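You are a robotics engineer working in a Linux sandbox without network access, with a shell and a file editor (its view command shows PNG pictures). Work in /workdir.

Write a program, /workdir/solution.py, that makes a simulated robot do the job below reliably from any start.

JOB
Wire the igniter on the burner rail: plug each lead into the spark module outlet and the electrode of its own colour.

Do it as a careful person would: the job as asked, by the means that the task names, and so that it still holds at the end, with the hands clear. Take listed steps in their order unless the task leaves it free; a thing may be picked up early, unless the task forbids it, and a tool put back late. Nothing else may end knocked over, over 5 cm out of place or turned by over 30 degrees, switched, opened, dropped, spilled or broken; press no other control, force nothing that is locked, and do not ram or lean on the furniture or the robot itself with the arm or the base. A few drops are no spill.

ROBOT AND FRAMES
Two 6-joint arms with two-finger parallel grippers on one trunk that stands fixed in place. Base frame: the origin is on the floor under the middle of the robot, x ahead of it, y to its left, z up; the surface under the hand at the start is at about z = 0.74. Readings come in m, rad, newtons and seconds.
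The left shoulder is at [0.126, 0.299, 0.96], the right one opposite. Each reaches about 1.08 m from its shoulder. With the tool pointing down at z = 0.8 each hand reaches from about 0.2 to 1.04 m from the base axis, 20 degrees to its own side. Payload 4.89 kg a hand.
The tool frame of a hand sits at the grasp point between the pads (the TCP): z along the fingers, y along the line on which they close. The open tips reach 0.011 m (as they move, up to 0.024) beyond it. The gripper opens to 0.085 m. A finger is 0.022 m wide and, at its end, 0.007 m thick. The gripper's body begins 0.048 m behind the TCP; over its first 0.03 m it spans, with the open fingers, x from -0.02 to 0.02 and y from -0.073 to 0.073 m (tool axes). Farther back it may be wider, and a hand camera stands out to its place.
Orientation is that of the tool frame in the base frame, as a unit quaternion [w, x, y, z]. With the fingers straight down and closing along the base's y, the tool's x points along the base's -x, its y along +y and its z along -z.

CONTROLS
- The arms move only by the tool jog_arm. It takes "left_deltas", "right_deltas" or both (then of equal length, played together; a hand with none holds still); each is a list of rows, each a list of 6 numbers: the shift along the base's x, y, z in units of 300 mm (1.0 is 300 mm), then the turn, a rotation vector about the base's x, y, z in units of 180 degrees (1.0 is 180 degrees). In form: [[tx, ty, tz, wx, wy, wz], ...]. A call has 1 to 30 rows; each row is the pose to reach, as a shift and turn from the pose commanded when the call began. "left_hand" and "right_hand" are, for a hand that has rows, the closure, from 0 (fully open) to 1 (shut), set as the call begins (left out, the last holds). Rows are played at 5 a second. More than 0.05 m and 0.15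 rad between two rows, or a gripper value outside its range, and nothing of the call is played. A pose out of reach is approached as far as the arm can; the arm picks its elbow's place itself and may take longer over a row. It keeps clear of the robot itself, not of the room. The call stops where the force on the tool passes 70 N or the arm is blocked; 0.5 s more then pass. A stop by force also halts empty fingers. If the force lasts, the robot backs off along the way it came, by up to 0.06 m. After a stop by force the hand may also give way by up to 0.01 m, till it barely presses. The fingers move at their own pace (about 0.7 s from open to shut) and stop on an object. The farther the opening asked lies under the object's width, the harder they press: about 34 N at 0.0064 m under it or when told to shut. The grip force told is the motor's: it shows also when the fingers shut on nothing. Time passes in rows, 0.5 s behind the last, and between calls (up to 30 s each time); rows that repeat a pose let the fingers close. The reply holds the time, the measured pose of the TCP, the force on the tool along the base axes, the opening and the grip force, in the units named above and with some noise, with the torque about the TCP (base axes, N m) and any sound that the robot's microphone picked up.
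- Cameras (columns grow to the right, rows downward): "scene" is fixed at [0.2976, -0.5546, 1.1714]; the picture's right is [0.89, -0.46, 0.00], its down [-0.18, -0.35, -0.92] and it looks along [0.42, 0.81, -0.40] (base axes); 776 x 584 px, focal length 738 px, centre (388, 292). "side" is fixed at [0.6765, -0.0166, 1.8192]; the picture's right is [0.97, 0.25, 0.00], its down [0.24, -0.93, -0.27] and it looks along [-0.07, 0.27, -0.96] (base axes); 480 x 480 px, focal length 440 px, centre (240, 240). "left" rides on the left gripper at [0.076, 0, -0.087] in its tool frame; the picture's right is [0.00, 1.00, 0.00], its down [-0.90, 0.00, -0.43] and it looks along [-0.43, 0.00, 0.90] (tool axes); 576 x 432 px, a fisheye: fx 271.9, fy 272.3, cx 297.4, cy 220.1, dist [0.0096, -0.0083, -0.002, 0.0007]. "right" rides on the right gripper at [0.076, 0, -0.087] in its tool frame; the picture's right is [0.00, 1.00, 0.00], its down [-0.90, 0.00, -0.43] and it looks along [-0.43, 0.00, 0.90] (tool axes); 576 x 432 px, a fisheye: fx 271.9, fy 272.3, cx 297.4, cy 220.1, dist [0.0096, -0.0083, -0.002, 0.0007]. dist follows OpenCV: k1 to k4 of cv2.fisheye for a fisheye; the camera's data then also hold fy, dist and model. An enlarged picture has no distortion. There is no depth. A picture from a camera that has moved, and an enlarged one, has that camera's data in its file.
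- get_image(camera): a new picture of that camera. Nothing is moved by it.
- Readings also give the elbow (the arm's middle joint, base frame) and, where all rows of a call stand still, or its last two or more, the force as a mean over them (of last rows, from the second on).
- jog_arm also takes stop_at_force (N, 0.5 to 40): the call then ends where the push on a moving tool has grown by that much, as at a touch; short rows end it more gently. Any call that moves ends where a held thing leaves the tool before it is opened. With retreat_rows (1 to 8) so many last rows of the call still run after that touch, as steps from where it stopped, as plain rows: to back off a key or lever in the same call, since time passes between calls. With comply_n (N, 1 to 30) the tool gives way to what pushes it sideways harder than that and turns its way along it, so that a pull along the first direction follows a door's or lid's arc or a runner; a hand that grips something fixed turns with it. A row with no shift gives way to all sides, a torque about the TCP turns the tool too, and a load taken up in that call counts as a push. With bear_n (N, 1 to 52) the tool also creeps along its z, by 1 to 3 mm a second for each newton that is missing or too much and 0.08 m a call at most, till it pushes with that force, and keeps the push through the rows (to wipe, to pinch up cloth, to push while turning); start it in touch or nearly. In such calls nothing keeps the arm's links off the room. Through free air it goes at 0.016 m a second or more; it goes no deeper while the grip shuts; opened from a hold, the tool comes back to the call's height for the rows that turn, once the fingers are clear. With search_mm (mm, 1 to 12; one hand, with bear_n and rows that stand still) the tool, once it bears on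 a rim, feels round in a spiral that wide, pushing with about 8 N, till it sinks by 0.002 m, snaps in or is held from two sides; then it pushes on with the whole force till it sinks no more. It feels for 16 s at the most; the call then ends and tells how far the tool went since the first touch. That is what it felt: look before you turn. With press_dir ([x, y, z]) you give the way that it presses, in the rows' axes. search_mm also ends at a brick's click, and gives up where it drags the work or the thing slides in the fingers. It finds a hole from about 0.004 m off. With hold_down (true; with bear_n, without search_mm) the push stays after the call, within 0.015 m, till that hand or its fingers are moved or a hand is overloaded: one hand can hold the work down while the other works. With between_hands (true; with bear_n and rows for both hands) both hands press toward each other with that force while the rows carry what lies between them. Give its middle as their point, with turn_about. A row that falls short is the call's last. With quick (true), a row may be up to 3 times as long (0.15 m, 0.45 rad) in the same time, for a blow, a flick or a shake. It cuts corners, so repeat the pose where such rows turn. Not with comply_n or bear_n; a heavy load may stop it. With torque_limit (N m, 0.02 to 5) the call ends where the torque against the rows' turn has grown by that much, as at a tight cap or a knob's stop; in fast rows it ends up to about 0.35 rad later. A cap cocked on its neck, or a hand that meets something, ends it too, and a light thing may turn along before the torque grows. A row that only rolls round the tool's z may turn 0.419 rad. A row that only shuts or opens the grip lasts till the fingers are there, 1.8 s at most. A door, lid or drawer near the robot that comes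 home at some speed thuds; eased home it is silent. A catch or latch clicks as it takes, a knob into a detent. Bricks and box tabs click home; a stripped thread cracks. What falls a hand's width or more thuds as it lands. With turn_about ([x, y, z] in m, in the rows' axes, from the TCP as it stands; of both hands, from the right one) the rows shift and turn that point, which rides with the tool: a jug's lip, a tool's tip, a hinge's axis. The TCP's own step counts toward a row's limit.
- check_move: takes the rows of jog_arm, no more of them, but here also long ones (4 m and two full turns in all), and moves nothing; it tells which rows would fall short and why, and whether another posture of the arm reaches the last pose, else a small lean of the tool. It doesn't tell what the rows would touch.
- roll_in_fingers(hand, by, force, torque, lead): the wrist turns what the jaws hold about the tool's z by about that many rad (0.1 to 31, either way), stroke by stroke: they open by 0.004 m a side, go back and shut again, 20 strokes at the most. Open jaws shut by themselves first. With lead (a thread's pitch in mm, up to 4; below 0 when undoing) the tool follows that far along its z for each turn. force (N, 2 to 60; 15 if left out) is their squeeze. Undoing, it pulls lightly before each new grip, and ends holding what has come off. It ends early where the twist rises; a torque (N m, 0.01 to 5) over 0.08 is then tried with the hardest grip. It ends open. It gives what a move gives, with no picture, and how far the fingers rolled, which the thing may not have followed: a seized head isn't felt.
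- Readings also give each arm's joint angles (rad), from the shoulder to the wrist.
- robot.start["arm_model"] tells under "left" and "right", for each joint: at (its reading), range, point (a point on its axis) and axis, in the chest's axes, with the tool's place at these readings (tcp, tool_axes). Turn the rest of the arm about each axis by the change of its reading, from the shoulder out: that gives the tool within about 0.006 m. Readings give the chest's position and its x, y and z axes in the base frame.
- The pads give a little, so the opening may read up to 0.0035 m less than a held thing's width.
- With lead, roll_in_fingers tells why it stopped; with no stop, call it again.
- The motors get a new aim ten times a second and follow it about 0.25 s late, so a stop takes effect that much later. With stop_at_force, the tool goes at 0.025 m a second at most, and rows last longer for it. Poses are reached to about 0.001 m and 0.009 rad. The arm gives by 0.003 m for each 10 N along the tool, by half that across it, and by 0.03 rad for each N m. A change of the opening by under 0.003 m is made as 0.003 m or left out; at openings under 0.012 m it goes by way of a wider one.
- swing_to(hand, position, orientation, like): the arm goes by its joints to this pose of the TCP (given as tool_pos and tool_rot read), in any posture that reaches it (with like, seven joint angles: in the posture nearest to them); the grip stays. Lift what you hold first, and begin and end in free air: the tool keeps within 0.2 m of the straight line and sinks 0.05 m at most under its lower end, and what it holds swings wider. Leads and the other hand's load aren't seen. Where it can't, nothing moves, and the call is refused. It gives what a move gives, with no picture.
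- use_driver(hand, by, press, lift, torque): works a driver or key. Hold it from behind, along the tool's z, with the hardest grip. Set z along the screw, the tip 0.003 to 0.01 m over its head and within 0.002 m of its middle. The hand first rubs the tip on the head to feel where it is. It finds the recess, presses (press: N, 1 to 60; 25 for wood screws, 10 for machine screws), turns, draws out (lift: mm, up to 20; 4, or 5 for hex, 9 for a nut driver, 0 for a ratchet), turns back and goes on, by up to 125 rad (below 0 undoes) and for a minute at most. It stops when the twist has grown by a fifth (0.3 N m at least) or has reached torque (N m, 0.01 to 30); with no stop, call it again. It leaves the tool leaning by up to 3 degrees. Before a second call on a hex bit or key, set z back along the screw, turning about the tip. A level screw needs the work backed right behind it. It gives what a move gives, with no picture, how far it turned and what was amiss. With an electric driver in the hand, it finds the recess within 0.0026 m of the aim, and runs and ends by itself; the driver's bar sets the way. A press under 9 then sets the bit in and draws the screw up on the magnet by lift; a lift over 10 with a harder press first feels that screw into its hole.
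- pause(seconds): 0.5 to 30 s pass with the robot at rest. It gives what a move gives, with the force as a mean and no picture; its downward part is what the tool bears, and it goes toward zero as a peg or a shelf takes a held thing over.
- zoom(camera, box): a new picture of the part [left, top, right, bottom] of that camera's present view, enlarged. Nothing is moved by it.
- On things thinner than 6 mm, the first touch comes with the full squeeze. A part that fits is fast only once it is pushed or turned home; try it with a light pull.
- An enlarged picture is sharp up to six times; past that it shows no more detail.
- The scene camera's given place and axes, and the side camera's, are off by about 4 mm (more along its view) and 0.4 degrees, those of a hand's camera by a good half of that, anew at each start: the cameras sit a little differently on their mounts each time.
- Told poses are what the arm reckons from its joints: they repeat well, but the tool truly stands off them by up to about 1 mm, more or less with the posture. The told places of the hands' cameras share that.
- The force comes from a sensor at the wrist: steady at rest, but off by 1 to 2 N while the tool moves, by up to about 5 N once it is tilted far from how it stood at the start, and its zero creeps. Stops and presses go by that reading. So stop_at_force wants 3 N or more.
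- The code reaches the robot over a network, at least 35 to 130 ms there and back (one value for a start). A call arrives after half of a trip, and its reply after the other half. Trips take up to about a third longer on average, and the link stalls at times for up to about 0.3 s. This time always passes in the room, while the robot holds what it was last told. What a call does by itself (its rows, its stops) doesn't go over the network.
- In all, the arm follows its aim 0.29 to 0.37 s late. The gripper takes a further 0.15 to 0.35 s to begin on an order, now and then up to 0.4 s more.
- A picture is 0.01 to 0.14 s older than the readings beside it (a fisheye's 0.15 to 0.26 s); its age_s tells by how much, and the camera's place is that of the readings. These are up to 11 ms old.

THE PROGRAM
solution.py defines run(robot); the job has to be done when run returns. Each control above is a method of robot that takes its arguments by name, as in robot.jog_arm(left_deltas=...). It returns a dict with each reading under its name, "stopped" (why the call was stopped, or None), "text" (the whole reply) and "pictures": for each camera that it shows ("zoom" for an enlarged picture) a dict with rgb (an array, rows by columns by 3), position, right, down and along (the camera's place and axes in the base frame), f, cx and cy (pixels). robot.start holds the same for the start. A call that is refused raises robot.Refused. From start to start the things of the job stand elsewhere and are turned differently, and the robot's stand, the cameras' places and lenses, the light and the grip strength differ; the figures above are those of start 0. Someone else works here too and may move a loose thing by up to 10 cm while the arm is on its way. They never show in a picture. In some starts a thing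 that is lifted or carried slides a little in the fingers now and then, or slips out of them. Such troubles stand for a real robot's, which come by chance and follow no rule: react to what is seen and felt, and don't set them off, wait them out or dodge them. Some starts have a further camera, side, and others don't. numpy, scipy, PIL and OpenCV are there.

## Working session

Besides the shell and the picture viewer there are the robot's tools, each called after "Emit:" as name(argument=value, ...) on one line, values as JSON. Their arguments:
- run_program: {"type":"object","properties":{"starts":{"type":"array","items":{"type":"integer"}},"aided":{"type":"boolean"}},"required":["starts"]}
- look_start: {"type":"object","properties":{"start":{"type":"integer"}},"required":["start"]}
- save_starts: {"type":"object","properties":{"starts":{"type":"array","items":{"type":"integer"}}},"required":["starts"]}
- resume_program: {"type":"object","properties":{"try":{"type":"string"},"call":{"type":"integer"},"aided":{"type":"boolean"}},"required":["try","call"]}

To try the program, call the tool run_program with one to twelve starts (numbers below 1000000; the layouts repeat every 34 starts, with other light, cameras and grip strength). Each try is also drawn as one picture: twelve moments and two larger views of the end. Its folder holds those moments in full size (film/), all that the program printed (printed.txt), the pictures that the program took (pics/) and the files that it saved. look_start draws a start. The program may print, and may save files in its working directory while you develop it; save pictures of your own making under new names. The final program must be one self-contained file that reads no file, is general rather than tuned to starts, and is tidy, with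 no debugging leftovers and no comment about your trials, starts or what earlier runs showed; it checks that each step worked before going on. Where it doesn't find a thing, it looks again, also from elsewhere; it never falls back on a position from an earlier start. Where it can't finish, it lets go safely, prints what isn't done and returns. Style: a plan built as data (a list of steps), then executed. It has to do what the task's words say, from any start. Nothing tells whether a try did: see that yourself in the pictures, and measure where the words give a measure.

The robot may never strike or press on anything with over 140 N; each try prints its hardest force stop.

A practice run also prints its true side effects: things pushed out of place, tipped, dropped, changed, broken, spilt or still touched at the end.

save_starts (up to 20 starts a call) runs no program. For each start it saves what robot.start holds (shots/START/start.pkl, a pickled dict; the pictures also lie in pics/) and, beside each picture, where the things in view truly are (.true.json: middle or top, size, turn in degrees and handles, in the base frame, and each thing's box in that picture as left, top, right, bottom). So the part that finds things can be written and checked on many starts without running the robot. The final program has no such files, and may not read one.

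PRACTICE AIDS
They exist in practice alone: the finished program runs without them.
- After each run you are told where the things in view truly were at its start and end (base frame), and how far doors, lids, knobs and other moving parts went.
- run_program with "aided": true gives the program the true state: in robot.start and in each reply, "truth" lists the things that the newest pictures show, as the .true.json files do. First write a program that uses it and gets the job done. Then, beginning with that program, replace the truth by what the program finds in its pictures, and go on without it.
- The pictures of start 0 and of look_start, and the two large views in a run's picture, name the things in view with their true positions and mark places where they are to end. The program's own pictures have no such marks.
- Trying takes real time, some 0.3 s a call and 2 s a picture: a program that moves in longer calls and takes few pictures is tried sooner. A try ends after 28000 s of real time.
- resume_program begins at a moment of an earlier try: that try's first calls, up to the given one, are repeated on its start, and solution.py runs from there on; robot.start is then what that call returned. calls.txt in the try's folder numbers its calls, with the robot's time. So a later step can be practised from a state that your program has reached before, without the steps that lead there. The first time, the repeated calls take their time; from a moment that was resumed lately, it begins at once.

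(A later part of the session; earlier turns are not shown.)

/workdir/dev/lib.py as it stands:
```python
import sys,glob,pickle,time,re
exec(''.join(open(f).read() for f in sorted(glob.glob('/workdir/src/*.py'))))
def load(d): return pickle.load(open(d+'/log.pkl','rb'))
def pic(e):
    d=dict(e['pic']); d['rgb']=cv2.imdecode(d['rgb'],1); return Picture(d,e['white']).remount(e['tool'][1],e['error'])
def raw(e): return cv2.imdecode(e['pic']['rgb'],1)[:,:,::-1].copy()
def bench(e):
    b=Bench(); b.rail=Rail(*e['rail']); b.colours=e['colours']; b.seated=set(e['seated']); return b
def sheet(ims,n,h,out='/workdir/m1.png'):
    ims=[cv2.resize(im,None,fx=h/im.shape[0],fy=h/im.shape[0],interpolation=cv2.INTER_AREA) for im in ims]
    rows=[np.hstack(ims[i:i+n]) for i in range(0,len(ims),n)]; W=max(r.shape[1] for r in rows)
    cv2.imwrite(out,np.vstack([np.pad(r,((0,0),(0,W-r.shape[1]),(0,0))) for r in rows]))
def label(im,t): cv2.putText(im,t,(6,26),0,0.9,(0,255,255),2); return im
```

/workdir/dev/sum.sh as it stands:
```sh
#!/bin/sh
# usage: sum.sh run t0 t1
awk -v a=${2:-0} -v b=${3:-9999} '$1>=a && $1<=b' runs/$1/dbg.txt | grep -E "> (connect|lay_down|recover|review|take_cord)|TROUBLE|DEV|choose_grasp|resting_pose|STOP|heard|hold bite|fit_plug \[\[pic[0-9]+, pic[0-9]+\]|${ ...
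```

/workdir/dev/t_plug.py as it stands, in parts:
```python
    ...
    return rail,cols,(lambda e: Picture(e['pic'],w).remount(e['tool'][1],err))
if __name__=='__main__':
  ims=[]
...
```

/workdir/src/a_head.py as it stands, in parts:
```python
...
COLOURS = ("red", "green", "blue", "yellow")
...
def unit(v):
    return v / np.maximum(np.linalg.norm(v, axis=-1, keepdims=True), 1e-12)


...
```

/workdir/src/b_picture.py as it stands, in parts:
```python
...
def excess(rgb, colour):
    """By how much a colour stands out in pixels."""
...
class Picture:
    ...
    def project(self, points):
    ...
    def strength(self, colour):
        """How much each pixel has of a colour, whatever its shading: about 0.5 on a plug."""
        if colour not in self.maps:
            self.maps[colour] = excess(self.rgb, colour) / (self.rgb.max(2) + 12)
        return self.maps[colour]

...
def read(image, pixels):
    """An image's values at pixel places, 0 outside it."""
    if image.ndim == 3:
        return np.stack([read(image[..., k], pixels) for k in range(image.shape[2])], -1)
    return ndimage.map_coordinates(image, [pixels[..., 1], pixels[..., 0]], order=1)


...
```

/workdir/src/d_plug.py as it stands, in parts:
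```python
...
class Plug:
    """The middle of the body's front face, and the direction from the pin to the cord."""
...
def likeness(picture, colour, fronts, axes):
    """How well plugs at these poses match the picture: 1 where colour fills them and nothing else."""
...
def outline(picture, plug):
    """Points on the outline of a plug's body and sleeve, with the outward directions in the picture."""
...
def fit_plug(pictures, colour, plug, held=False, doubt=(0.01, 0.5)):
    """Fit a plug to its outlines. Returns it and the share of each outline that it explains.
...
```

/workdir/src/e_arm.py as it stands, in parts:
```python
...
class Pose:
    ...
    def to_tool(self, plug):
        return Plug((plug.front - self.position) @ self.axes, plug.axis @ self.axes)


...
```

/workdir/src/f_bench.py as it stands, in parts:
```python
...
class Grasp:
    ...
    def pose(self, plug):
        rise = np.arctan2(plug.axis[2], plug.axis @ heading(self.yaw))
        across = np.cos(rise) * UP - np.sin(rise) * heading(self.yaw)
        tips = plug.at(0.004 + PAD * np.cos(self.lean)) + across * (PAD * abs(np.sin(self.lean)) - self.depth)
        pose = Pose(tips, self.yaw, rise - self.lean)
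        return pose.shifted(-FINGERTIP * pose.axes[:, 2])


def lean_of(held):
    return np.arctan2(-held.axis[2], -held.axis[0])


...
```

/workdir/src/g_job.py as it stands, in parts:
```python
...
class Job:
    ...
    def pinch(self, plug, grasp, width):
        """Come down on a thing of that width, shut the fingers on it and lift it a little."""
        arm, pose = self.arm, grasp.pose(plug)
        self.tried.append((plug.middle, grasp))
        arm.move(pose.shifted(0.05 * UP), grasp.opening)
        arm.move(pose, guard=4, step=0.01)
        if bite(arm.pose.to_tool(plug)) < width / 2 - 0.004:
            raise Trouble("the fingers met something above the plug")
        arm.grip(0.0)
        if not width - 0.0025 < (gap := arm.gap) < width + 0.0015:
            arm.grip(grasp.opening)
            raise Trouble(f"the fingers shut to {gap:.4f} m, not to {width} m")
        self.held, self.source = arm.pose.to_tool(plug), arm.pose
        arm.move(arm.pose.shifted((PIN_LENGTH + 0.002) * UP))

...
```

Emit:
run_program(starts=[194,198,199,202,203], aided=true)

```text
start 194: the program ran to its end; ended at 731 s after 339 calls; force stops 0; side effects: none; picture: runs/018_start194/film.png
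truly, at the start (base frame, m): yellow igniter lead middle [0.827, 0.675, 0.746]; yellow plug middle [0.72, 0.699, 0.75], turned -90.0 degrees; yellow plug middle [0.72, 0.651, 0.75], turned -90.0 degrees; blue igniter lead middle [0.827, 0.559, 0.746]; blue plug middle [0.72, 0.583, 0.75], turned -90.0 degrees; blue plug middle [0.72, 0.535, 0.75], turned -90.0 degrees; red igniter lead middle [0.783, 0.019, 0.746]; red plug middle [0.682, 0.061, 0.75], turned -100.0 degrees; red plug middle [0.674, 0.014, 0.75], turned -100.0 degrees; green igniter lead middle [0.763, -0.095, 0.746]; green plug middle [0.662, -0.053, 0.75], turned -100.0 degrees; green plug middle [0.654, -0.101, 0.75], turned -100.0 degrees; second lead tray middle [0.741, -0.033, 0.747], turned -100.0 degrees; burner rail middle [0.728, 0.294, 0.766], turned -97.0 degrees
truly, at the end (base frame, m): yellow igniter lead middle [0.736, 0.253, 0.816]; yellow plug middle [0.74, 0.331, 0.803], turned 122.0 degrees; yellow plug middle [0.657, 0.252, 0.803], turned -95.0 degrees; blue igniter lead middle [0.699, 0.22, 0.807]; blue plug middle [0.721, 0.18, 0.803], turned -105.0 degrees; blue plug middle [0.661, 0.286, 0.803], turned -90.0 degrees; red igniter lead middle [0.755, 0.381, 0.827]; red plug middle [0.666, 0.319, 0.803], turned -99.0 degrees; red plug middle [0.749, 0.407, 0.803], turned -89.0 degrees; green igniter lead middle [0.756, 0.296, 0.827]; green plug middle [0.67, 0.353, 0.803], turned -99.0 degrees; green plug middle [0.73, 0.256, 0.803], turned 124.0 degrees; burner rail middle [0.728, 0.294, 0.766], turned -97.0 degrees
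All four leads are plugged in at both ends.

start 198: the program ran to its end; ended at 734 s after 334 calls; force stops 0; side effects: none; picture: runs/018_start198/film.png
truly, at the start (base frame, m): yellow igniter lead middle [0.712, 0.748, 0.746]; yellow plug middle [0.603, 0.745, 0.75], turned -75.0 degrees; yellow plug middle [0.615, 0.698, 0.75], turned -75.0 degrees; blue igniter lead middle [0.741, 0.636, 0.746]; blue plug middle [0.632, 0.632, 0.75], turned -75.0 degrees; blue plug middle [0.644, 0.586, 0.75], turned -75.0 degrees; red igniter lead middle [0.806, 0.058, 0.746]; red plug middle [0.698, 0.042, 0.75], turned -69.0 degrees; red plug middle [0.715, -0.003, 0.75], turned -69.0 degrees; green igniter lead middle [0.847, -0.051, 0.746]; green plug middle [0.739, -0.066, 0.75], turned -69.0 degrees; green plug middle [0.756, -0.111, 0.75], turned -69.0 degrees; burner rail middle [0.692, 0.351, 0.766], turned -86.0 degrees; second lead tray middle [0.796, -0.008, 0.747], turned -69.0 degrees
truly, at the end (base frame, m): yellow igniter lead middle [0.723, 0.327, 0.817]; yellow plug middle [0.696, 0.39, 0.803], turned -61.0 degrees; yellow plug middle [0.631, 0.295, 0.803], turned -84.0 degrees; blue igniter lead middle [0.702, 0.304, 0.811]; blue plug middle [0.708, 0.238, 0.803], turned 14.0 degrees; blue plug middle [0.628, 0.329, 0.803], turned -82.0 degrees; red igniter lead middle [0.706, 0.397, 0.828]; red plug middle [0.626, 0.363, 0.803], turned -97.0 degrees; red plug middle [0.691, 0.465, 0.803], turned -62.0 degrees; green igniter lead middle [0.692, 0.403, 0.836]; green plug middle [0.623, 0.397, 0.803], turned -81.0 degrees; green plug middle [0.702, 0.314, 0.803], turned 34.0 degrees; burner rail middle [0.692, 0.351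, 0.766], turned -86.0 degrees
All four leads are plugged in at both ends.

start 199: the program ran to its end; ended at 801 s after 377 calls; force stops 0; side effects: none; picture: runs/018_start199/film.png
truly, at the start (base frame, m): yellow igniter lead middle [0.833, 0.684, 0.746]; yellow plug middle [0.724, 0.687, 0.75], turned -79.0 degrees; yellow plug middle [0.733, 0.64, 0.75], turned -79.0 degrees; blue igniter lead middle [0.855, 0.57, 0.746]; blue plug middle [0.746, 0.573, 0.75], turned -79.0 degrees; blue plug middle [0.755, 0.526, 0.75], turned -79.0 degrees; red igniter lead middle [0.719, -0.006, 0.746]; red plug middle [0.614, 0.022, 0.75], turned -92.0 degrees; red plug middle [0.612, -0.026, 0.75], turned -92.0 degrees; green igniter lead middle [0.714, -0.122, 0.746]; green plug middle [0.609, -0.094, 0.75], turned -92.0 degrees; green plug middle [0.607, -0.142, 0.75], turned -92.0 degrees; second lead tray middle [0.684, -0.063, 0.747], turned -92.0 degrees; first lead tray middle [0.812, 0.621, 0.747], turned -79.0 degrees
truly, at the end (base frame, m): yellow igniter lead middle [0.725, 0.317, 0.818]; yellow plug middle [0.75, 0.335, 0.803], turned 106.0 degrees; yellow plug middle [0.67, 0.253, 0.804], turned -98.0 degrees; blue igniter lead middle [0.745, 0.248, 0.817]; blue plug middle [0.736, 0.184, 0.803], turned -101.0 degrees; blue plug middle [0.673, 0.287, 0.803], turned -97.0 degrees; red igniter lead middle [0.748, 0.36, 0.816]; red plug middle [0.757, 0.411, 0.803], turned 101.0 degrees; red plug middle [0.676, 0.321, 0.803], turned -92.0 degrees; green igniter lead middle [0.752, 0.349, 0.836]; green plug middle [0.679, 0.355, 0.803], turned -94.0 degrees; green plug middle [0.743, 0.26, 0.803], turned 117.0 degrees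; burner rail middle [0.74, 0.298, 0.766], turned -95.0 degrees
yellow electrode: the plug does not sit well in the fingers
green electrode: stopped in row 2 (left hand): the force on the tool changed by as much as was asked; the commanded pose now lies on the row's line, as far along as the tool got
All four leads are plugged in at both ends.

start 202: the program ran to its end; ended at 803 s after 368 calls; force stops 0; side effects: none; picture: runs/018_start202/film.png
truly, at the start (base frame, m): yellow igniter lead middle [0.753, 0.776, 0.746]; yellow plug middle [0.655, 0.825, 0.75], turned -104.0 degrees; yellow plug middle [0.644, 0.779, 0.75], turned -104.0 degrees; blue igniter lead middle [0.724, 0.664, 0.746]; blue plug middle [0.627, 0.713, 0.75], turned -104.0 degrees; blue plug middle [0.616, 0.666, 0.75], turned -104.0 degrees; red igniter lead middle [0.808, 0.128, 0.746]; red plug middle [0.706, 0.167, 0.75], turned -99.0 degrees; red plug middle [0.699, 0.12, 0.75], turned -99.0 degrees; green igniter lead middle [0.79, 0.013, 0.746]; green plug middle [0.688, 0.053, 0.75], turned -99.0 degrees; green plug middle [0.681, 0.005, 0.75], turned -99.0 degrees; second lead tray middle [0.767, 0.075, 0.747], turned -99.0 degrees; burner rail middle [0.714, 0.4, 0.766], turned -92.0 degrees; first lead tray middle [0.707, 0.728, 0.747], turned -104.0 degrees
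truly, at the end (base frame, m): yellow igniter lead middle [0.692, 0.417, 0.82]; yellow plug middle [0.722, 0.438, 0.803], turned -98.0 degrees; yellow plug middle [0.647, 0.352, 0.803], turned -92.0 degrees; blue igniter lead middle [0.716, 0.367, 0.817]; blue plug middle [0.717, 0.286, 0.803], turned 9.0 degrees; blue plug middle [0.648, 0.386, 0.803], turned -90.0 degrees; red igniter lead middle [0.73, 0.491, 0.828]; red plug middle [0.65, 0.42, 0.803], turned -89.0 degrees; red plug middle [0.725, 0.514, 0.803], turned -97.0 degrees; green igniter lead middle [0.738, 0.405, 0.823]; green plug middle [0.651, 0.454, 0.803], turned -91.0 degrees; green plug middle [0.72, 0.362, 0.803], turned 111.0 degrees; burner rail middle [0.714, 0.4, 0.766], turned -92.0 degrees
All four leads are plugged in at both ends.

start 203: the program ran to its end; ended at 722 s after 333 calls; force stops 0; side effects: none; picture: runs/018_start203/film.png
truly, at the start (base frame, m): yellow igniter lead middle [0.736, 0.795, 0.746]; yellow plug middle [0.628, 0.782, 0.75], turned -70.0 degrees; yellow plug middle [0.644, 0.737, 0.75], turned -70.0 degrees; blue igniter lead middle [0.774, 0.686, 0.746]; blue plug middle [0.666, 0.673, 0.75], turned -70.0 degrees; blue plug middle [0.682, 0.627, 0.75], turned -70.0 degrees; red igniter lead middle [0.707, 0.118, 0.746]; red plug middle [0.597, 0.116, 0.75], turned -76.0 degrees; red plug middle [0.609, 0.07, 0.75], turned -76.0 degrees; green igniter lead middle [0.734, 0.006, 0.746]; green plug middle [0.625, 0.003, 0.75], turned -76.0 degrees; green plug middle [0.637, -0.043, 0.75], turned -76.0 degrees; second lead tray middle [0.689, 0.054, 0.747], turned -76.0 degrees; burner rail middle [0.693, 0.383, 0.766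], turned -88.0 degrees
truly, at the end (base frame, m): yellow igniter lead middle [0.697, 0.37, 0.808]; yellow plug middle [0.699, 0.421, 0.803], turned 45.0 degrees; yellow plug middle [0.629, 0.33, 0.803], turned -91.0 degrees; blue igniter lead middle [0.705, 0.342, 0.818]; blue plug middle [0.704, 0.27, 0.803], turned -94.0 degrees; blue plug middle [0.628, 0.365, 0.803], turned -93.0 degrees; red igniter lead middle [0.686, 0.448, 0.808]; red plug middle [0.697, 0.497, 0.803], turned 166.0 degrees; red plug middle [0.628, 0.398, 0.803], turned 101.0 degrees; green igniter lead middle [0.714, 0.389, 0.82]; green plug middle [0.627, 0.432, 0.803], turned -79.0 degrees; green plug middle [0.701, 0.345, 0.803], turned 77.0 degrees; burner rail middle [0.693, 0.383, 0.766], turned -88.0 degrees
green electrode: stopped in row 1 (left hand): the force on the tool changed by as much as was asked; the commanded pose now lies on the row's line, as far along as the tool got
All four leads are plugged in at both ends.
```

```bash
cd /workdir && python dev/brief.py 018 | cut -c1-420; python dev/lays.py 018; sh dev/sum.sh 018_start199 200 400 | grep -B3 -A8 'not sit' | cut -c1-170 | head -30; for s in 199 203; do sh dev/sum.sh 018_start$s 500 900 | grep -m1 -B6 -A5 'TROUBLE stopped' | cut -c1-170; done; grep -h 'hold bite' runs/018*/dbg.txt | awk '{print $6}' | sort -n | head -5
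```

```text
018_start194 | bo@34 ok | be@84 CORD92 LAY109 ok | yo@211 ok | ye@269 CORD279 LAY296 ok | ro@384 CORD391 LAY408 ok | re@479 ok | go@536 ok | ge@593 CORD605 LAY623 ok REV END  731.4 
018_start198 | bo@34 ok | be@86 CORD96 LAY115 ok | yo@197 ok | ye@256 CORD265 LAY283 ok | ro@372 CORD380 LAY399 ok | re@474 ok | go@532 ok | ge@592 CORD605 LAY623 ok REV END  734.2 
018_start199 | bo@34 ok | be@87 CORD98 LAY116 ok | yo@196 ok | ye@253 CORD263 LAY280 [354 the plug does not sit well in the fing] LAY354 ok | ro@442 CORD449 LAY468 ok | re@543 ok | go@598 ok | ge@659 CORD669 LAY687 nosnap p34 ok [781 stopped in row 2 (left hand): the forc] REV END  801.0 
018_start202 | bo@34 ok | be@86 CORD95 LAY112 nosnap nosnap p34 ok | yo@211 ok | ye@270 CORD279 LAY296 ok | ro@401 CORD408 LAY426 CORD454 LAY474 ok | re@547 ok | go@603 ok | ge@660 CORD670 LAY688 nosnap p34 ok REV END  802.8 
018_start203 | bo@31 ok | be@79 CORD88 LAY107 ok | yo@186 ok | ye@244 CORD254 LAY271 ok | ro@359 CORD366 LAY385 ok | re@465 ok | go@521 ok | ge@580 CORD589 LAY607 nosnap p34 ok [702 stopped in row 1 (left hand): the forc] REV END  721.5 
018 194 109.9 be (-0.01 +0.24) y0 (lean=45 d=070 o=30)  bite 6.2 => (+0.11 -0.08) y158 (yaw=183 lean=45 d=070 o=30) 
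018 194 296.2 ye (-0.01 +0.36) y0 (lean=40 d=060 o=30)  bite 6.4 => (+0.13 -0.01) y-171 (yaw=-162 lean=45 d=070 o=30) 
018 194 408.9 ro (+0.17 +0.00) y-172 (lean=45 d=070 o=30)  bite 6.9 => noroom (yaw=-8 lean=35 d=070 o=30) 
018 194 623.0 ge (-0.07 -0.35) y-10 (lean=25 d=060 o=30)  bite 5.4 => (+0.00 +0.25) y-107 (yaw=-101 lean=45 d=070 o=30) 
018 198 115.1 be (-0.05 +0.23) y14 (lean=45 d=060 o=30)  bite 5.8 => (-0.08 -0.18) y85 (yaw=63 lean=45 d=070 o=30) 
018 198 283.5 ye (-0.08 +0.35) y14 (lean=45 d=060 o=30)  bite 6.4 => (-0.08 -0.19) y84 (yaw=79 lean=45 d=070 o=30) 
018 198 399.2 ro (-0.08 -0.23) y79 (lean=45 d=070 o=30)  bite 6.8 => (-0.03 -0.23) y22 (yaw=23 lean=45 d=060 o=30) 
018 198 623.4 ge (+0.05 -0.42) y21 (lean=20 d=060 o=30)  bite 5.5 => (-0.03 +0.25) y-100 (yaw=-52 lean=45 d=070 o=30) 
018 199 116.7 be (+0.02 +0.23) y11 (lean=35 d=060 o=30)  bite 5.3 => (-0.07 +0.18) y-87 (yaw=-86 lean=45 d=070 o=30) 
018 199 280.7 ye (-0.01 +0.34) y11 (lean=35 d=060 o=30)  bite 5.6 => (+0.13 -0.01) y-169 (yaw=-163 lean=45 d=070 o=30) 
018 199 354.3 ye (+0.16 -0.00) y-173 (lean=45 d=070 o=30)   => (+0.14 -0.11) y163 (yaw=146 lean=45 d=070 o=30) 
018 199 468.3 ro (+0.14 -0.10) y146 (lean=45 d=070 o=30)  bite 6.0 => (-0.07 -0.27) y-3 (yaw=7 lean=45 d=060 o=30) 
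018 199 687.9 ge (-0.13 -0.39) y-2 (lean=30 d=070 o=30)  bite 5.6 => (-0.00 +0.22) y-110 (yaw=-78 lean=45 d=070 o=30) 
018 202 112.4 be (-0.10 +0.27) y-14 (lean=45 d=070 o=30)  bite 6.4 => (-0.10 -0.17) y79 (yaw=58 lean=45 d=070 o=30) 
018 202 296.8 ye (-0.07 +0.38) y-14 (lean=45 d=070 o=30)  bite 7.0 => (+0.11 -0.08) y171 (yaw=-170 lean=45 d=070 o=30) 
018 202 426.6 ro (+0.16 -0.08) y-179 (lean=45 d=070 o=30)  bite 7.8 => (+0.02 -0.27) y-8 None 
018 202 474.2 ro (-0.01 -0.26) y2 None   => (+0.03 -0.26) y3 (yaw=16 lean=40 d=050 o=22) 
018 202 688.9 ge (-0.02 -0.35) y-9 (lean=30 d=060 o=30)  bite 6.1 => (-0.02 +0.25) y-102 (yaw=-74 lean=45 d=070 o=30) 
018 203 107.3 be (-0.01 +0.24) y19 (lean=45 d=070 o=30)  bite 5.9 => (-0.10 +0.18) y-81 (yaw=-75 lean=45 d=070 o=30) 
018 203 271.3 ye (-0.05 +0.35) y20 (lean=45 d=060 o=30)  bite 5.4 => (+0.13 +0.01) y-162 (yaw=-157 lean=45 d=070 o=30) 
018 203 385.0 ro (+0.17 +0.02) y-167 (lean=45 d=070 o=30)  bite 6.3 => (+0.08 -0.25) y14 (yaw=16 lean=45 d=060 o=30) 
018 203 607.5 ge (-0.07 -0.38) y14 (lean=45 d=070 o=30)  bite 5.8 => (-0.02 +0.24) y-103 (yaw=-71 lean=45 d=070 o=30) 
 326.0    Grasp(yaw=-163 lean=45 d=0.0070 o=0.030) 
 330.5    fit pic40 [Plug(c=[0.9049, 0.2988, 0.7483] yaw=-173 rise=10.2), [1.0, 1.0]] ERR [0.9, 1.8, 0.3] rise_true 10
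 330.5    Grasp(yaw=-163 lean=45 d=0.0070 o=0.030) 
 354.3   ! check_hold TROUBLE the plug does not sit well in the fingers
 354.3   ! plug_in TROUBLE the plug does not sit well in the fingers
 354.3 > recover [yellow] call 171
 354.3 > lay_down [yellow] call 171
 354.3    resting_pose [yellow] -> Pose([0.884, 0.1935, 0.7683] 163 -45) 
 376.4     jog#180 [0.8831, 0.1936, 0.7658] F [-0.8, -0.3, 1.6] gap 0.0127 26.7 {'stop_at_force': 4} STOP row 9 : force
 397.8    fit pic45 [Plug(c=[0.8825, 0.1995, 0.7499] yaw=146 rise=22.0), [1.0, 0.963]] ERR [0.5, 0.5, -0.1] rise_true 22
 397.8    Grasp(yaw=146 lean=45 d=0.0070 o=0.030) 
 739.1    fit pic82 [Plug(c=[0.7541, 0.5896, 0.75] yaw=-78 rise=0.9), [1.0, 1.0]] ERR [0.1, 1.6, -1.0] rise_true 0
 739.1    Grasp(yaw=-78 lean=45 d=0.0060 o=0.030) 
 765.2    hold bite 6.0 -> 5.3 lean 45 -> 44 along 2.2
 774.4     jog#364 [0.7283, 0.2487, 0.8209] F [0.2, 3.0, 1.2] gap 0.0127 27.0 {'bear_n': 25} sank: [-0.0008, -0.0007, -0.0099] | STOP row 11 
 777.3     jog#365 [0.7275, 0.2484, 0.817] F [-2.6, 5.1, 34.7] gap 0.0127 26.7 {'bear_n': 34} heard: snap
 781.6     jog#367 [0.7122, 0.2383, 0.8225] F [3.4, 2.2, 1.4] gap 0.0216 0.0 {'stop_at_force': 6} STOP row 2 : force
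 781.6   ! let_go TROUBLE stopped in row 2 : the force on the tool changed by as much as was asked; the commanded pose now lies on the row's line, as far along as the too
 781.6   ! plug_in TROUBLE stopped in row 2 : the force on the tool changed by as much as was asked; the commanded pose now lies on the row's line, as far along as the to
 781.6 > recover [green] call 367
 781.6 > review [] call 367
 659.1    fit pic76 [Plug(c=[0.6856, 0.6568, 0.7541] yaw=-71 rise=19.3), [1.0, 1.0]] ERR [1.6, -0.2, 1.1] rise_true 19
 659.1    Grasp(yaw=-71 lean=45 d=0.0070 o=0.030) 
 684.5    hold bite 7.0 -> 6.2 lean 45 -> 43 along 1.4
 695.8     jog#320 [0.6819, 0.3518, 0.821] F [-0.9, -1.4, 2.3] gap 0.0128 35.6 {'bear_n': 25} sank: [-0.0033, 0.0006, -0.0121] | STOP row 11 
 698.7     jog#321 [0.6811, 0.3519, 0.8186] F [-0.6, -1.2, 34.0] gap 0.0128 35.6 {'bear_n': 34} heard: snap
 702.3     jog#323 [0.676, 0.3538, 0.8204] F [1.1, -1.1, 2.7] gap 0.0216 0.0 {'stop_at_force': 6} STOP row 1 : force
 702.3   ! let_go TROUBLE stopped in row 1 : the force on the tool changed by as much as was asked; the commanded pose now lies on the row's line, as far along as the too
 702.3   ! plug_in TROUBLE stopped in row 1 : the force on the tool changed by as much as was asked; the commanded pose now lies on the row's line, as far along as the to
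 702.3 > recover [green] call 323
 702.3 > review [] call 323
5.3
5.3
5.4
5.4
5.4
```

```bash
cd /workdir && awk '$1>=698 && $1<=706' runs/018_start203/dbg.txt | cut -c1-200 | head -8;  awk '$1>=777 && $1<=786' runs/018_start199/dbg.txt | grep jog | cut -c1-200 | head -4; awk '$1>=354 && $1<=354.4' runs/018_start199/dbg.txt | grep fit_plug | cut -c1-250; sh dev/sum.sh 018_start202 170 212 | cut -c1-170; python - <<'E'
exec(open('/workdir/dev/lib.py').read())
A=load('runs/018_start199');B=load('runs/018_start203');C=load('runs/018_start202')
def at(L,t0,t1): return [e for e in L if t0<=e['t']<=t1]
E=at(A,354,354.5)+at(A,765,766)+at(B,684,685)+at(B,702,712)[:2]+at(C,170,206)
sheet([label(raw(e),'t%.0f'%e['t']) for e in E[:12]],4,300)
E
```

```text
 698.7     jog#321 [0.6811, 0.3519, 0.8186] F [-0.6, -1.2, 34.0] gap 0.0128 35.6 {'bear_n': 34} heard: snap
 698.7 > let_go [0.022, [-0.0749, 0.0256, 0.0611]] call 321
 700.8     jog#322 [0.6815, 0.3519, 0.8191] F [-0.2, 0.2, 2.3] gap 0.0216 0.3 {} 
 702.3     jog#323 [0.676, 0.3538, 0.8204] F [1.1, -1.1, 2.7] gap 0.0216 0.0 {'stop_at_force': 6} STOP row 1 (left hand): force
 702.3   ! let_go TROUBLE stopped in row 1 (left hand): the force on the tool changed by as much as was asked; the commanded pose now lies on the row's line, as far along as the tool got
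 702.3   ! plug_in TROUBLE stopped in row 1 (left hand): the force on the tool changed by as much as was asked; the commanded pose now lies on the row's line, as far along as the tool got
 702.3 > recover [green] call 323
 702.3 > review [] call 323
 777.3     jog#365 [0.7275, 0.2484, 0.817] F [-2.6, 5.1, 34.7] gap 0.0127 26.7 {'bear_n': 34} heard: snap
 779.5     jog#366 [0.7276, 0.2484, 0.817] F [1.5, 0.5, -0.3] gap 0.0216 0.1 {} 
 781.6     jog#367 [0.7122, 0.2383, 0.8225] F [3.4, 2.2, 1.4] gap 0.0216 0.0 {'stop_at_force': 6} STOP row 2 (left hand): force
 785.9     jog#368 [0.7124, 0.2388, 0.9091] F [0.6, 1.7, -1.3] gap 0.022 0.1 {'stop_at_force': 8} 
 354.3    fit_plug [[pic43], yellow] -> [Plug(c=[0.7506, 0.3361, 0.8716] yaw=-96 rise=81.5), [0.2143]] ERR [-0.4, 1.1, -6.4] rise_true 87
 179.2    hold bite 6.0 -> 6.3 lean 45 -> 44 along 1.3
 190.2     jog#91 [0.6949, 0.2876, 0.8216] F [0.8, 0.9, 4.2] gap 0.0129 43.7 {'bear_n': 25} sank: [-0.0016, 0.0, -0.0106] | STOP row 11 
 195.6    hold bite 6.3 -> 6.1 lean 44 -> 44 along 0.9
 201.6     jog#97 [0.6961, 0.2878, 0.8219] F [-1.4, 1.5, 4.7] gap 0.0129 43.7 {'bear_n': 25} sank: [-0.001, -0.0001, -0.0059] | STOP row 11 
 204.5     jog#98 [0.6962, 0.2878, 0.8171] F [-0.5, 1.2, 33.5] gap 0.0129 43.9 {'bear_n': 34} heard: snap
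 211.4 > connect [yellow, outlet] call 100
```

View /workdir/m1.png

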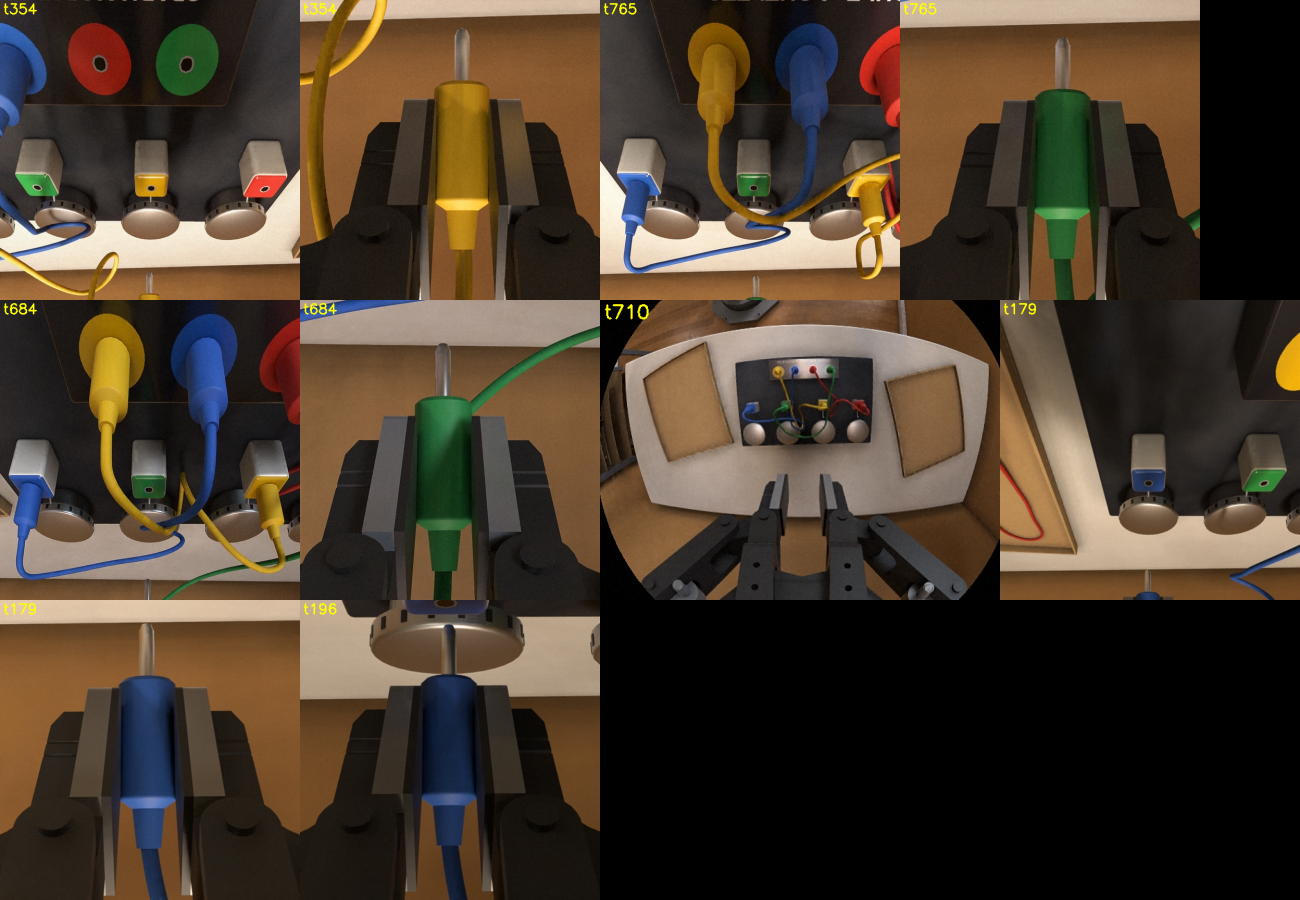

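```bash
cd /workdir && cat > dev/t_hold.py <<'E'
exec(open('/workdir/dev/lib.py').read())
def check(e):
    c=e['tag'].split()[1]; pos,ax=e['tool']; h=Plug(*e['held']); plug=Plug(pos+ax@h.front,ax@h.axis); picture=pic(e)
    fronts = plug.at(np.arange(-0.014, 0.0141, 0.001))[:, None] + np.outer((0, -0.0015, 0.0015), ax[:, 1])
    scores = likeness(picture, c, fronts, plug.axis)
    p0 = Plug(fronts[scores > scores.max() - 0.03].mean(0), plug.axis)
    seen, (share,) = fit_plug([picture], c, p0, held=True, doubt=(0.003, 0.1))
    return c,picture,plug,p0,seen,share,scores
if __name__=='__main__':
    e=load('runs/018_start199')[43]; c,p,plug,p0,seen,share,scores=check(e); print(scores.max(1).round(2),share,(p0.front-plug.front)@plug.axis,e['white'])
    im=raw(e)
    for pl,col in ((plug,(255,0,0)),(p0,(255,0,255)),(seen,(0,0,255))):
        for q in p.project(outline(p,pl)[0]): cv2.circle(im,tuple(q.round().astype(int)),1,col,-1)
    st=p.strength(c); print([round(float(st[y,x]),2) for y,x in ((100,400),(300,450),(200,260),(330,260),(150,260))],st.shape)
    sheet([im,(np.dstack([st]*3)*400).clip(0,255).astype(np.uint8),excess(p.rgb,c).clip(0,255).astype(np.uint8)[...,None].repeat(3,2)],3,480)
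E
python dev/t_hold.py; grep -h 'fit_plug \[\[pic[0-9]*\], ' runs/01[5-8]*/dbg.txt | grep -E 'rise=[789][0-9]' | sed -E 's/.*\], ([a-z]+)\].*\), \[([0-9.]+)\].*/\1 \2/' | awk '{n[$1]++; if($2<0.8)l[$1]=l[$1]" "$2} END{for(k in n)print k,n[k],l[k]}'
```

```text
[0.53 0.58 0.58 0.52 0.61 0.64 0.71 0.67 0.7  0.69 0.66 0.63 0.73 0.69
 0.6  0.56 0.65 0.64 0.58 0.56 0.55 0.4  0.38 0.33 0.32 0.11 0.15 0.13
 0.12] 0.19047619047619047 -0.005583122020838846 [1.05908419 1.00990099 0.92548435]
[0.13, 0.08, 0.24, 0.39, 0.12] (576, 576)
red 66  0.5909 0.4651 0.6263
yellow 66  0.2857 0.7209 0.2143
green 67  0.7619
blue 71 
```

View /workdir/m1.png

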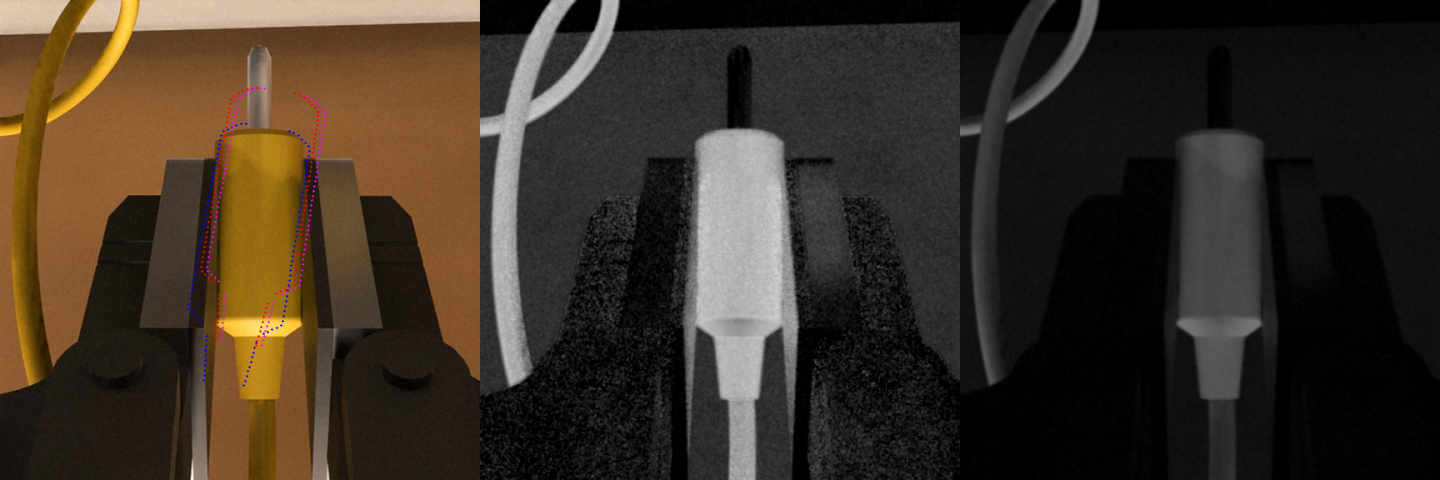

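```bash
cd /workdir && python - <<'E'
def sub(p,a,b):
    s=open(p).read(); assert s.count(a)==1,(p,a,s.count(a)); open(p,'w').write(s.replace(a,b))
g='src/g_job.py'
sub(g,'''        self.held, self.source = arm.pose.to_tool(plug), arm.pose
''','''        self.held, self.source = between_pads(arm.pose.to_tool(plug)), arm.pose
''')
sub('src/f_bench.py','''def lean_of(held):''','''def between_pads(plug):
    """A plug in the tool's axes, once the shutting pads have centred it and set it straight."""
    return Plug(plug.front * [1, 0, 1], unit(plug.axis * [1, 0, 1]))


def lean_of(held):''')
E
cat > dev/t_hold2.py <<'E'
__name__='x'; exec(open('/workdir/dev/t_hold.py').read())
R=[]
for d in sorted(glob.glob('runs/01[578]_*')):
    for e in load(d):
        if e['tag'].startswith('check_hold') and e['held'] is not None:
            h=between_pads(Plug(*e['held'])); e['held']=(h.front,h.axis); c,p,plug,p0,seen,share,scores=check(e)
            R.append((share,scores.max(),1000*(seen.front-plug.front)@plug.axis,1000*(seen.front-e['tool'][0])@e['tool'][1][:,1],np.degrees(seen.axis@e['tool'][1][:,1])))
            if share<0.8: print(d,e['t'],c,np.round(R[-1],2))
print(np.percentile(R,[0,2,50,98,100],axis=0).round(2))
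E
python dev/t_hold2.py; grep -h -B1 -A1 'let_go TROUBLE' runs/01[1-7]*/dbg.txt | cut -c1-140 | head
```

```text
runs/015_start102 400.9 red [ 0.67  0.95 -1.82  4.33 -5.43]
runs/017_start194 507.6 green [ 0.76  1.   -0.48 -0.28 -1.39]
runs/018_start199 427.7 yellow [ 0.63  1.    2.15  1.14 -2.85]
[[ 0.63  0.94 -2.59 -2.48 -5.43]
 [ 0.91  0.95 -2.11 -1.68 -2.2 ]
 [ 1.    1.    0.2  -0.45 -0.03]
 [ 1.    1.    2.09  1.48  1.65]
 [ 1.    1.    2.44  4.33  2.42]]
```

```bash
cd /workdir && cat > dev/t_dist.py <<'E'
exec(open('/workdir/dev/lib.py').read())
n=0
for d in sorted(sum((glob.glob('runs/%s_*'%a) for a in sys.argv[1:]),[])):
    try: L=load(d)
    except Exception: continue
    n+=1; txt=open(d+'/dbg.txt').read(); first={}
    for t,c in re.findall(r'([\d.]+) > connect \[(\w+)',txt): first.setdefault(c,float(t))
    grasp={c:min([float(t) for t in re.findall(r'([\d.]+) > pinch',txt) if float(t)>t0],default=9e9) for c,t0 in first.items()}
    seen={}
    for e in L:
        for t in e['truth']:
            nm=t['name']; c=nm.split()[0]
            if 'plug' in nm or (c in COLOURS and e['t']>grasp.get(c,9e9)): continue
            p=np.array(t['centre'])
            if nm in seen and np.linalg.norm(p-seen[nm])>0.008: print(d,round(e['t']),nm,((p-seen[nm])*1000).round())
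            seen[nm]=p
print(n,'runs')
E
python dev/t_dist.py 010 011 015 016 017 018
```

```text
runs/010_start0 64 blue igniter lead [ -98. -190.   95.]
runs/010_start0 83 blue igniter lead [ 13.  -4. -46.]
runs/010_start0 116 blue igniter lead [  26. -186.   57.]
runs/010_start0 135 blue igniter lead [-16.  -3. -42.]
runs/010_start0 172 yellow igniter lead [ -91. -357.   87.]
runs/010_start0 192 yellow igniter lead [  8.  -2. -40.]
runs/010_start0 218 yellow igniter lead [ 24. -55.  84.]
runs/010_start0 236 yellow igniter lead [  1.  -4. -33.]
runs/010_start0 266 red igniter lead [-26. 188.  89.]
runs/010_start0 285 yellow igniter lead [  0.   1. -11.]
runs/010_start0 285 red igniter lead [ 13.  -6. -26.]
runs/010_start0 317 yellow igniter lead [ 0. -1. 10.]
runs/010_start0 317 red igniter lead [ 46. 154.  58.]
runs/010_start0 337 red igniter lead [  0.  -5. -19.]
runs/010_start0 371 green igniter lead [-32. 317.  93.]
runs/010_start0 382 green igniter lead [ 10.  -2. -15.]
runs/010_start0 429 green igniter lead [ 65. 123.  72.]
runs/010_start0 446 yellow igniter lead [ -6.  -3. -22.]
runs/010_start0 446 blue igniter lead [-7. -3. -4.]
runs/010_start0 446 green igniter lead [  0.  -1. -27.]
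runs/010_start11 64 blue igniter lead [-105. -214.   89.]
runs/010_start11 83 blue igniter lead [  7.  -7. -43.]
runs/010_start11 116 blue igniter lead [  18. -161.   61.]
runs/010_start11 136 blue igniter lead [ -4.  10. -41.]
runs/010_start11 171 yellow igniter lead [ -88. -349.   92.]
runs/010_start11 191 yellow igniter lead [ 10.  -3. -39.]
runs/010_start11 218 yellow igniter lead [  38. -100.   86.]
runs/010_start11 241 yellow igniter lead [  1.  -1. -32.]
runs/010_start11 272 red igniter lead [-96. 175. 104.]
runs/010_start11 291 yellow igniter lead [  0.   3. -20.]
runs/010_start11 291 red igniter lead [  9.   7. -40.]
runs/010_start11 324 yellow igniter lead [ 4. 10. 30.]
runs/010_start11 324 red igniter lead [ 21. 129.  61.]
runs/010_start11 346 yellow igniter lead [  0.  -7. -28.]
runs/010_start11 346 red igniter lead [ -2.  -4. -32.]
runs/010_start11 382 blue igniter lead [-2.  9.  0.]
runs/010_start11 382 green igniter lead [-113.  330.   99.]
runs/010_start11 402 green igniter lead [  8.   2. -32.]
runs/010_start11 490 green igniter lead [-3. -5. 95.]
runs/010_start11 493 green igniter lead [ 21.  52. -72.]
runs/010_start11 533 green igniter lead [-25. -51. -23.]
runs/010_start2 64 blue igniter lead [-155. -234.   92.]
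runs/010_start2 75 blue igniter lead [  6.  -6. -28.]
runs/010_start2 92 blue igniter lead [  1.   0. -11.]
runs/010_start2 124 blue igniter lead [  -2. -158.   50.]
runs/010_start2 136 blue igniter lead [ -6.   5. -27.]
runs/010_start2 163 blue igniter lead [ 4.  4. -9.]
runs/010_start2 269 yellow igniter lead [-117. -359.   96.]
runs/010_start2 290 yellow igniter lead [ 10.  -2. -28.]
runs/010_start2 316 yellow igniter lead [ 11. -93.  83.]
runs/010_start2 334 yellow igniter lead [  3.   5. -32.]
runs/010_start2 364 red igniter lead [-105.  173.  103.]
runs/010_start2 382 yellow igniter lead [ 2.  0. -9.]
runs/010_start2 382 red igniter lead [  2.   9. -27.]
runs/010_start2 415 yellow igniter lead [ 1. 10. 12.]
runs/010_start2 415 red igniter lead [ 39. 131.  55.]
runs/010_start2 434 yellow igniter lead [  2.  -9. -18.]
runs/010_start2 434 red igniter lead [ -3.  -3. -27.]
runs/010_start2 468 green igniter lead [-85.  79.  14.]
runs/010_start2 496 green igniter lead [ 8. 13. -1.]
runs/010_start2 496 second lead tray [10. 25.  0.]
runs/010_start2 525 green igniter lead [ 6. 10.  0.]
runs/010_start2 525 second lead tray [ 6. 16.  0.]
runs/010_start2 638 green igniter lead [-50. 185.  60.]
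runs/010_start2 651 yellow igniter lead [ -1.   2. -24.]
runs/010_start2 651 red igniter lead [ 1.  1. -9.]
runs/010_start2 651 green igniter lead [-14.  -6. -19.]
runs/010_start2 696 green igniter lead [ 15. -42. -33.]
runs/010_start2 720 green igniter lead [-10.  45.  54.]
runs/010_start2 740 yellow igniter lead [-6. -6. -5.]
runs/010_start2 740 green igniter lead [-17. -13. -26.]
runs/010_start2 783 green igniter lead [ -4. 118.  62.]
runs/010_start2 804 green igniter lead [ -5.   3. -32.]
runs/010_start2 848 blue igniter lead [ 3.  5. 42.]
runs/010_start2 869 blue igniter lead [ -7.   4. -20.]
runs/010_start2 891 blue igniter lead [-6. -1.  9.]
runs/010_start27 66 blue igniter lead [ -64. -190.   91.]
runs/010_start27 85 blue igniter lead [  8.  -3. -45.]
runs/010_start27 117 blue igniter lead [  35. -159.   60.]
runs/010_start27 137 blue igniter lead [ -6.   8. -40.]
runs/010_start27 172 yellow igniter lead [ -71. -320.   92.]
runs/010_start27 192 yellow igniter lead [ 12.  -3. -39.]
runs/010_start27 220 yellow igniter lead [  47. -101.   87.]
runs/010_start27 239 yellow igniter lead [  0.  -1. -31.]
runs/010_start27 272 red igniter lead [-118.  183.  107.]
runs/010_start27 292 yellow igniter lead [  1.   2. -18.]
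runs/010_start27 292 red igniter lead [  8.   9. -41.]
runs/010_start27 326 yellow igniter lead [ 2. 10. 26.]
runs/010_start27 326 red igniter lead [ 17. 138.  59.]
runs/010_start27 346 yellow igniter lead [  1.  -6. -27.]
runs/010_start27 346 red igniter lead [ -1.  -4. -32.]
runs/010_start27 384 blue igniter lead [-1.  8.  0.]
runs/010_start27 384 green igniter lead [-145.  348.   98.]
runs/010_start27 395 green igniter lead [  6.   3. -20.]
runs/010_start27 413 green igniter lead [  2.   1. -10.]
runs/010_start27 440 green igniter lead [ 6. 86. 78.]
runs/010_start27 469 green igniter lead [ -6. -96. -81.]
runs/010_start27 494 green igniter lead [-1. 93. 74.]
runs/010_start27 507 green igniter lead [ 10.  -2. -27.]
runs/010_start27 523 green igniter lead [ -2.   2. -11.]
runs/016_start30 977 second lead tray [10.  2.  0.]
43 runs
```

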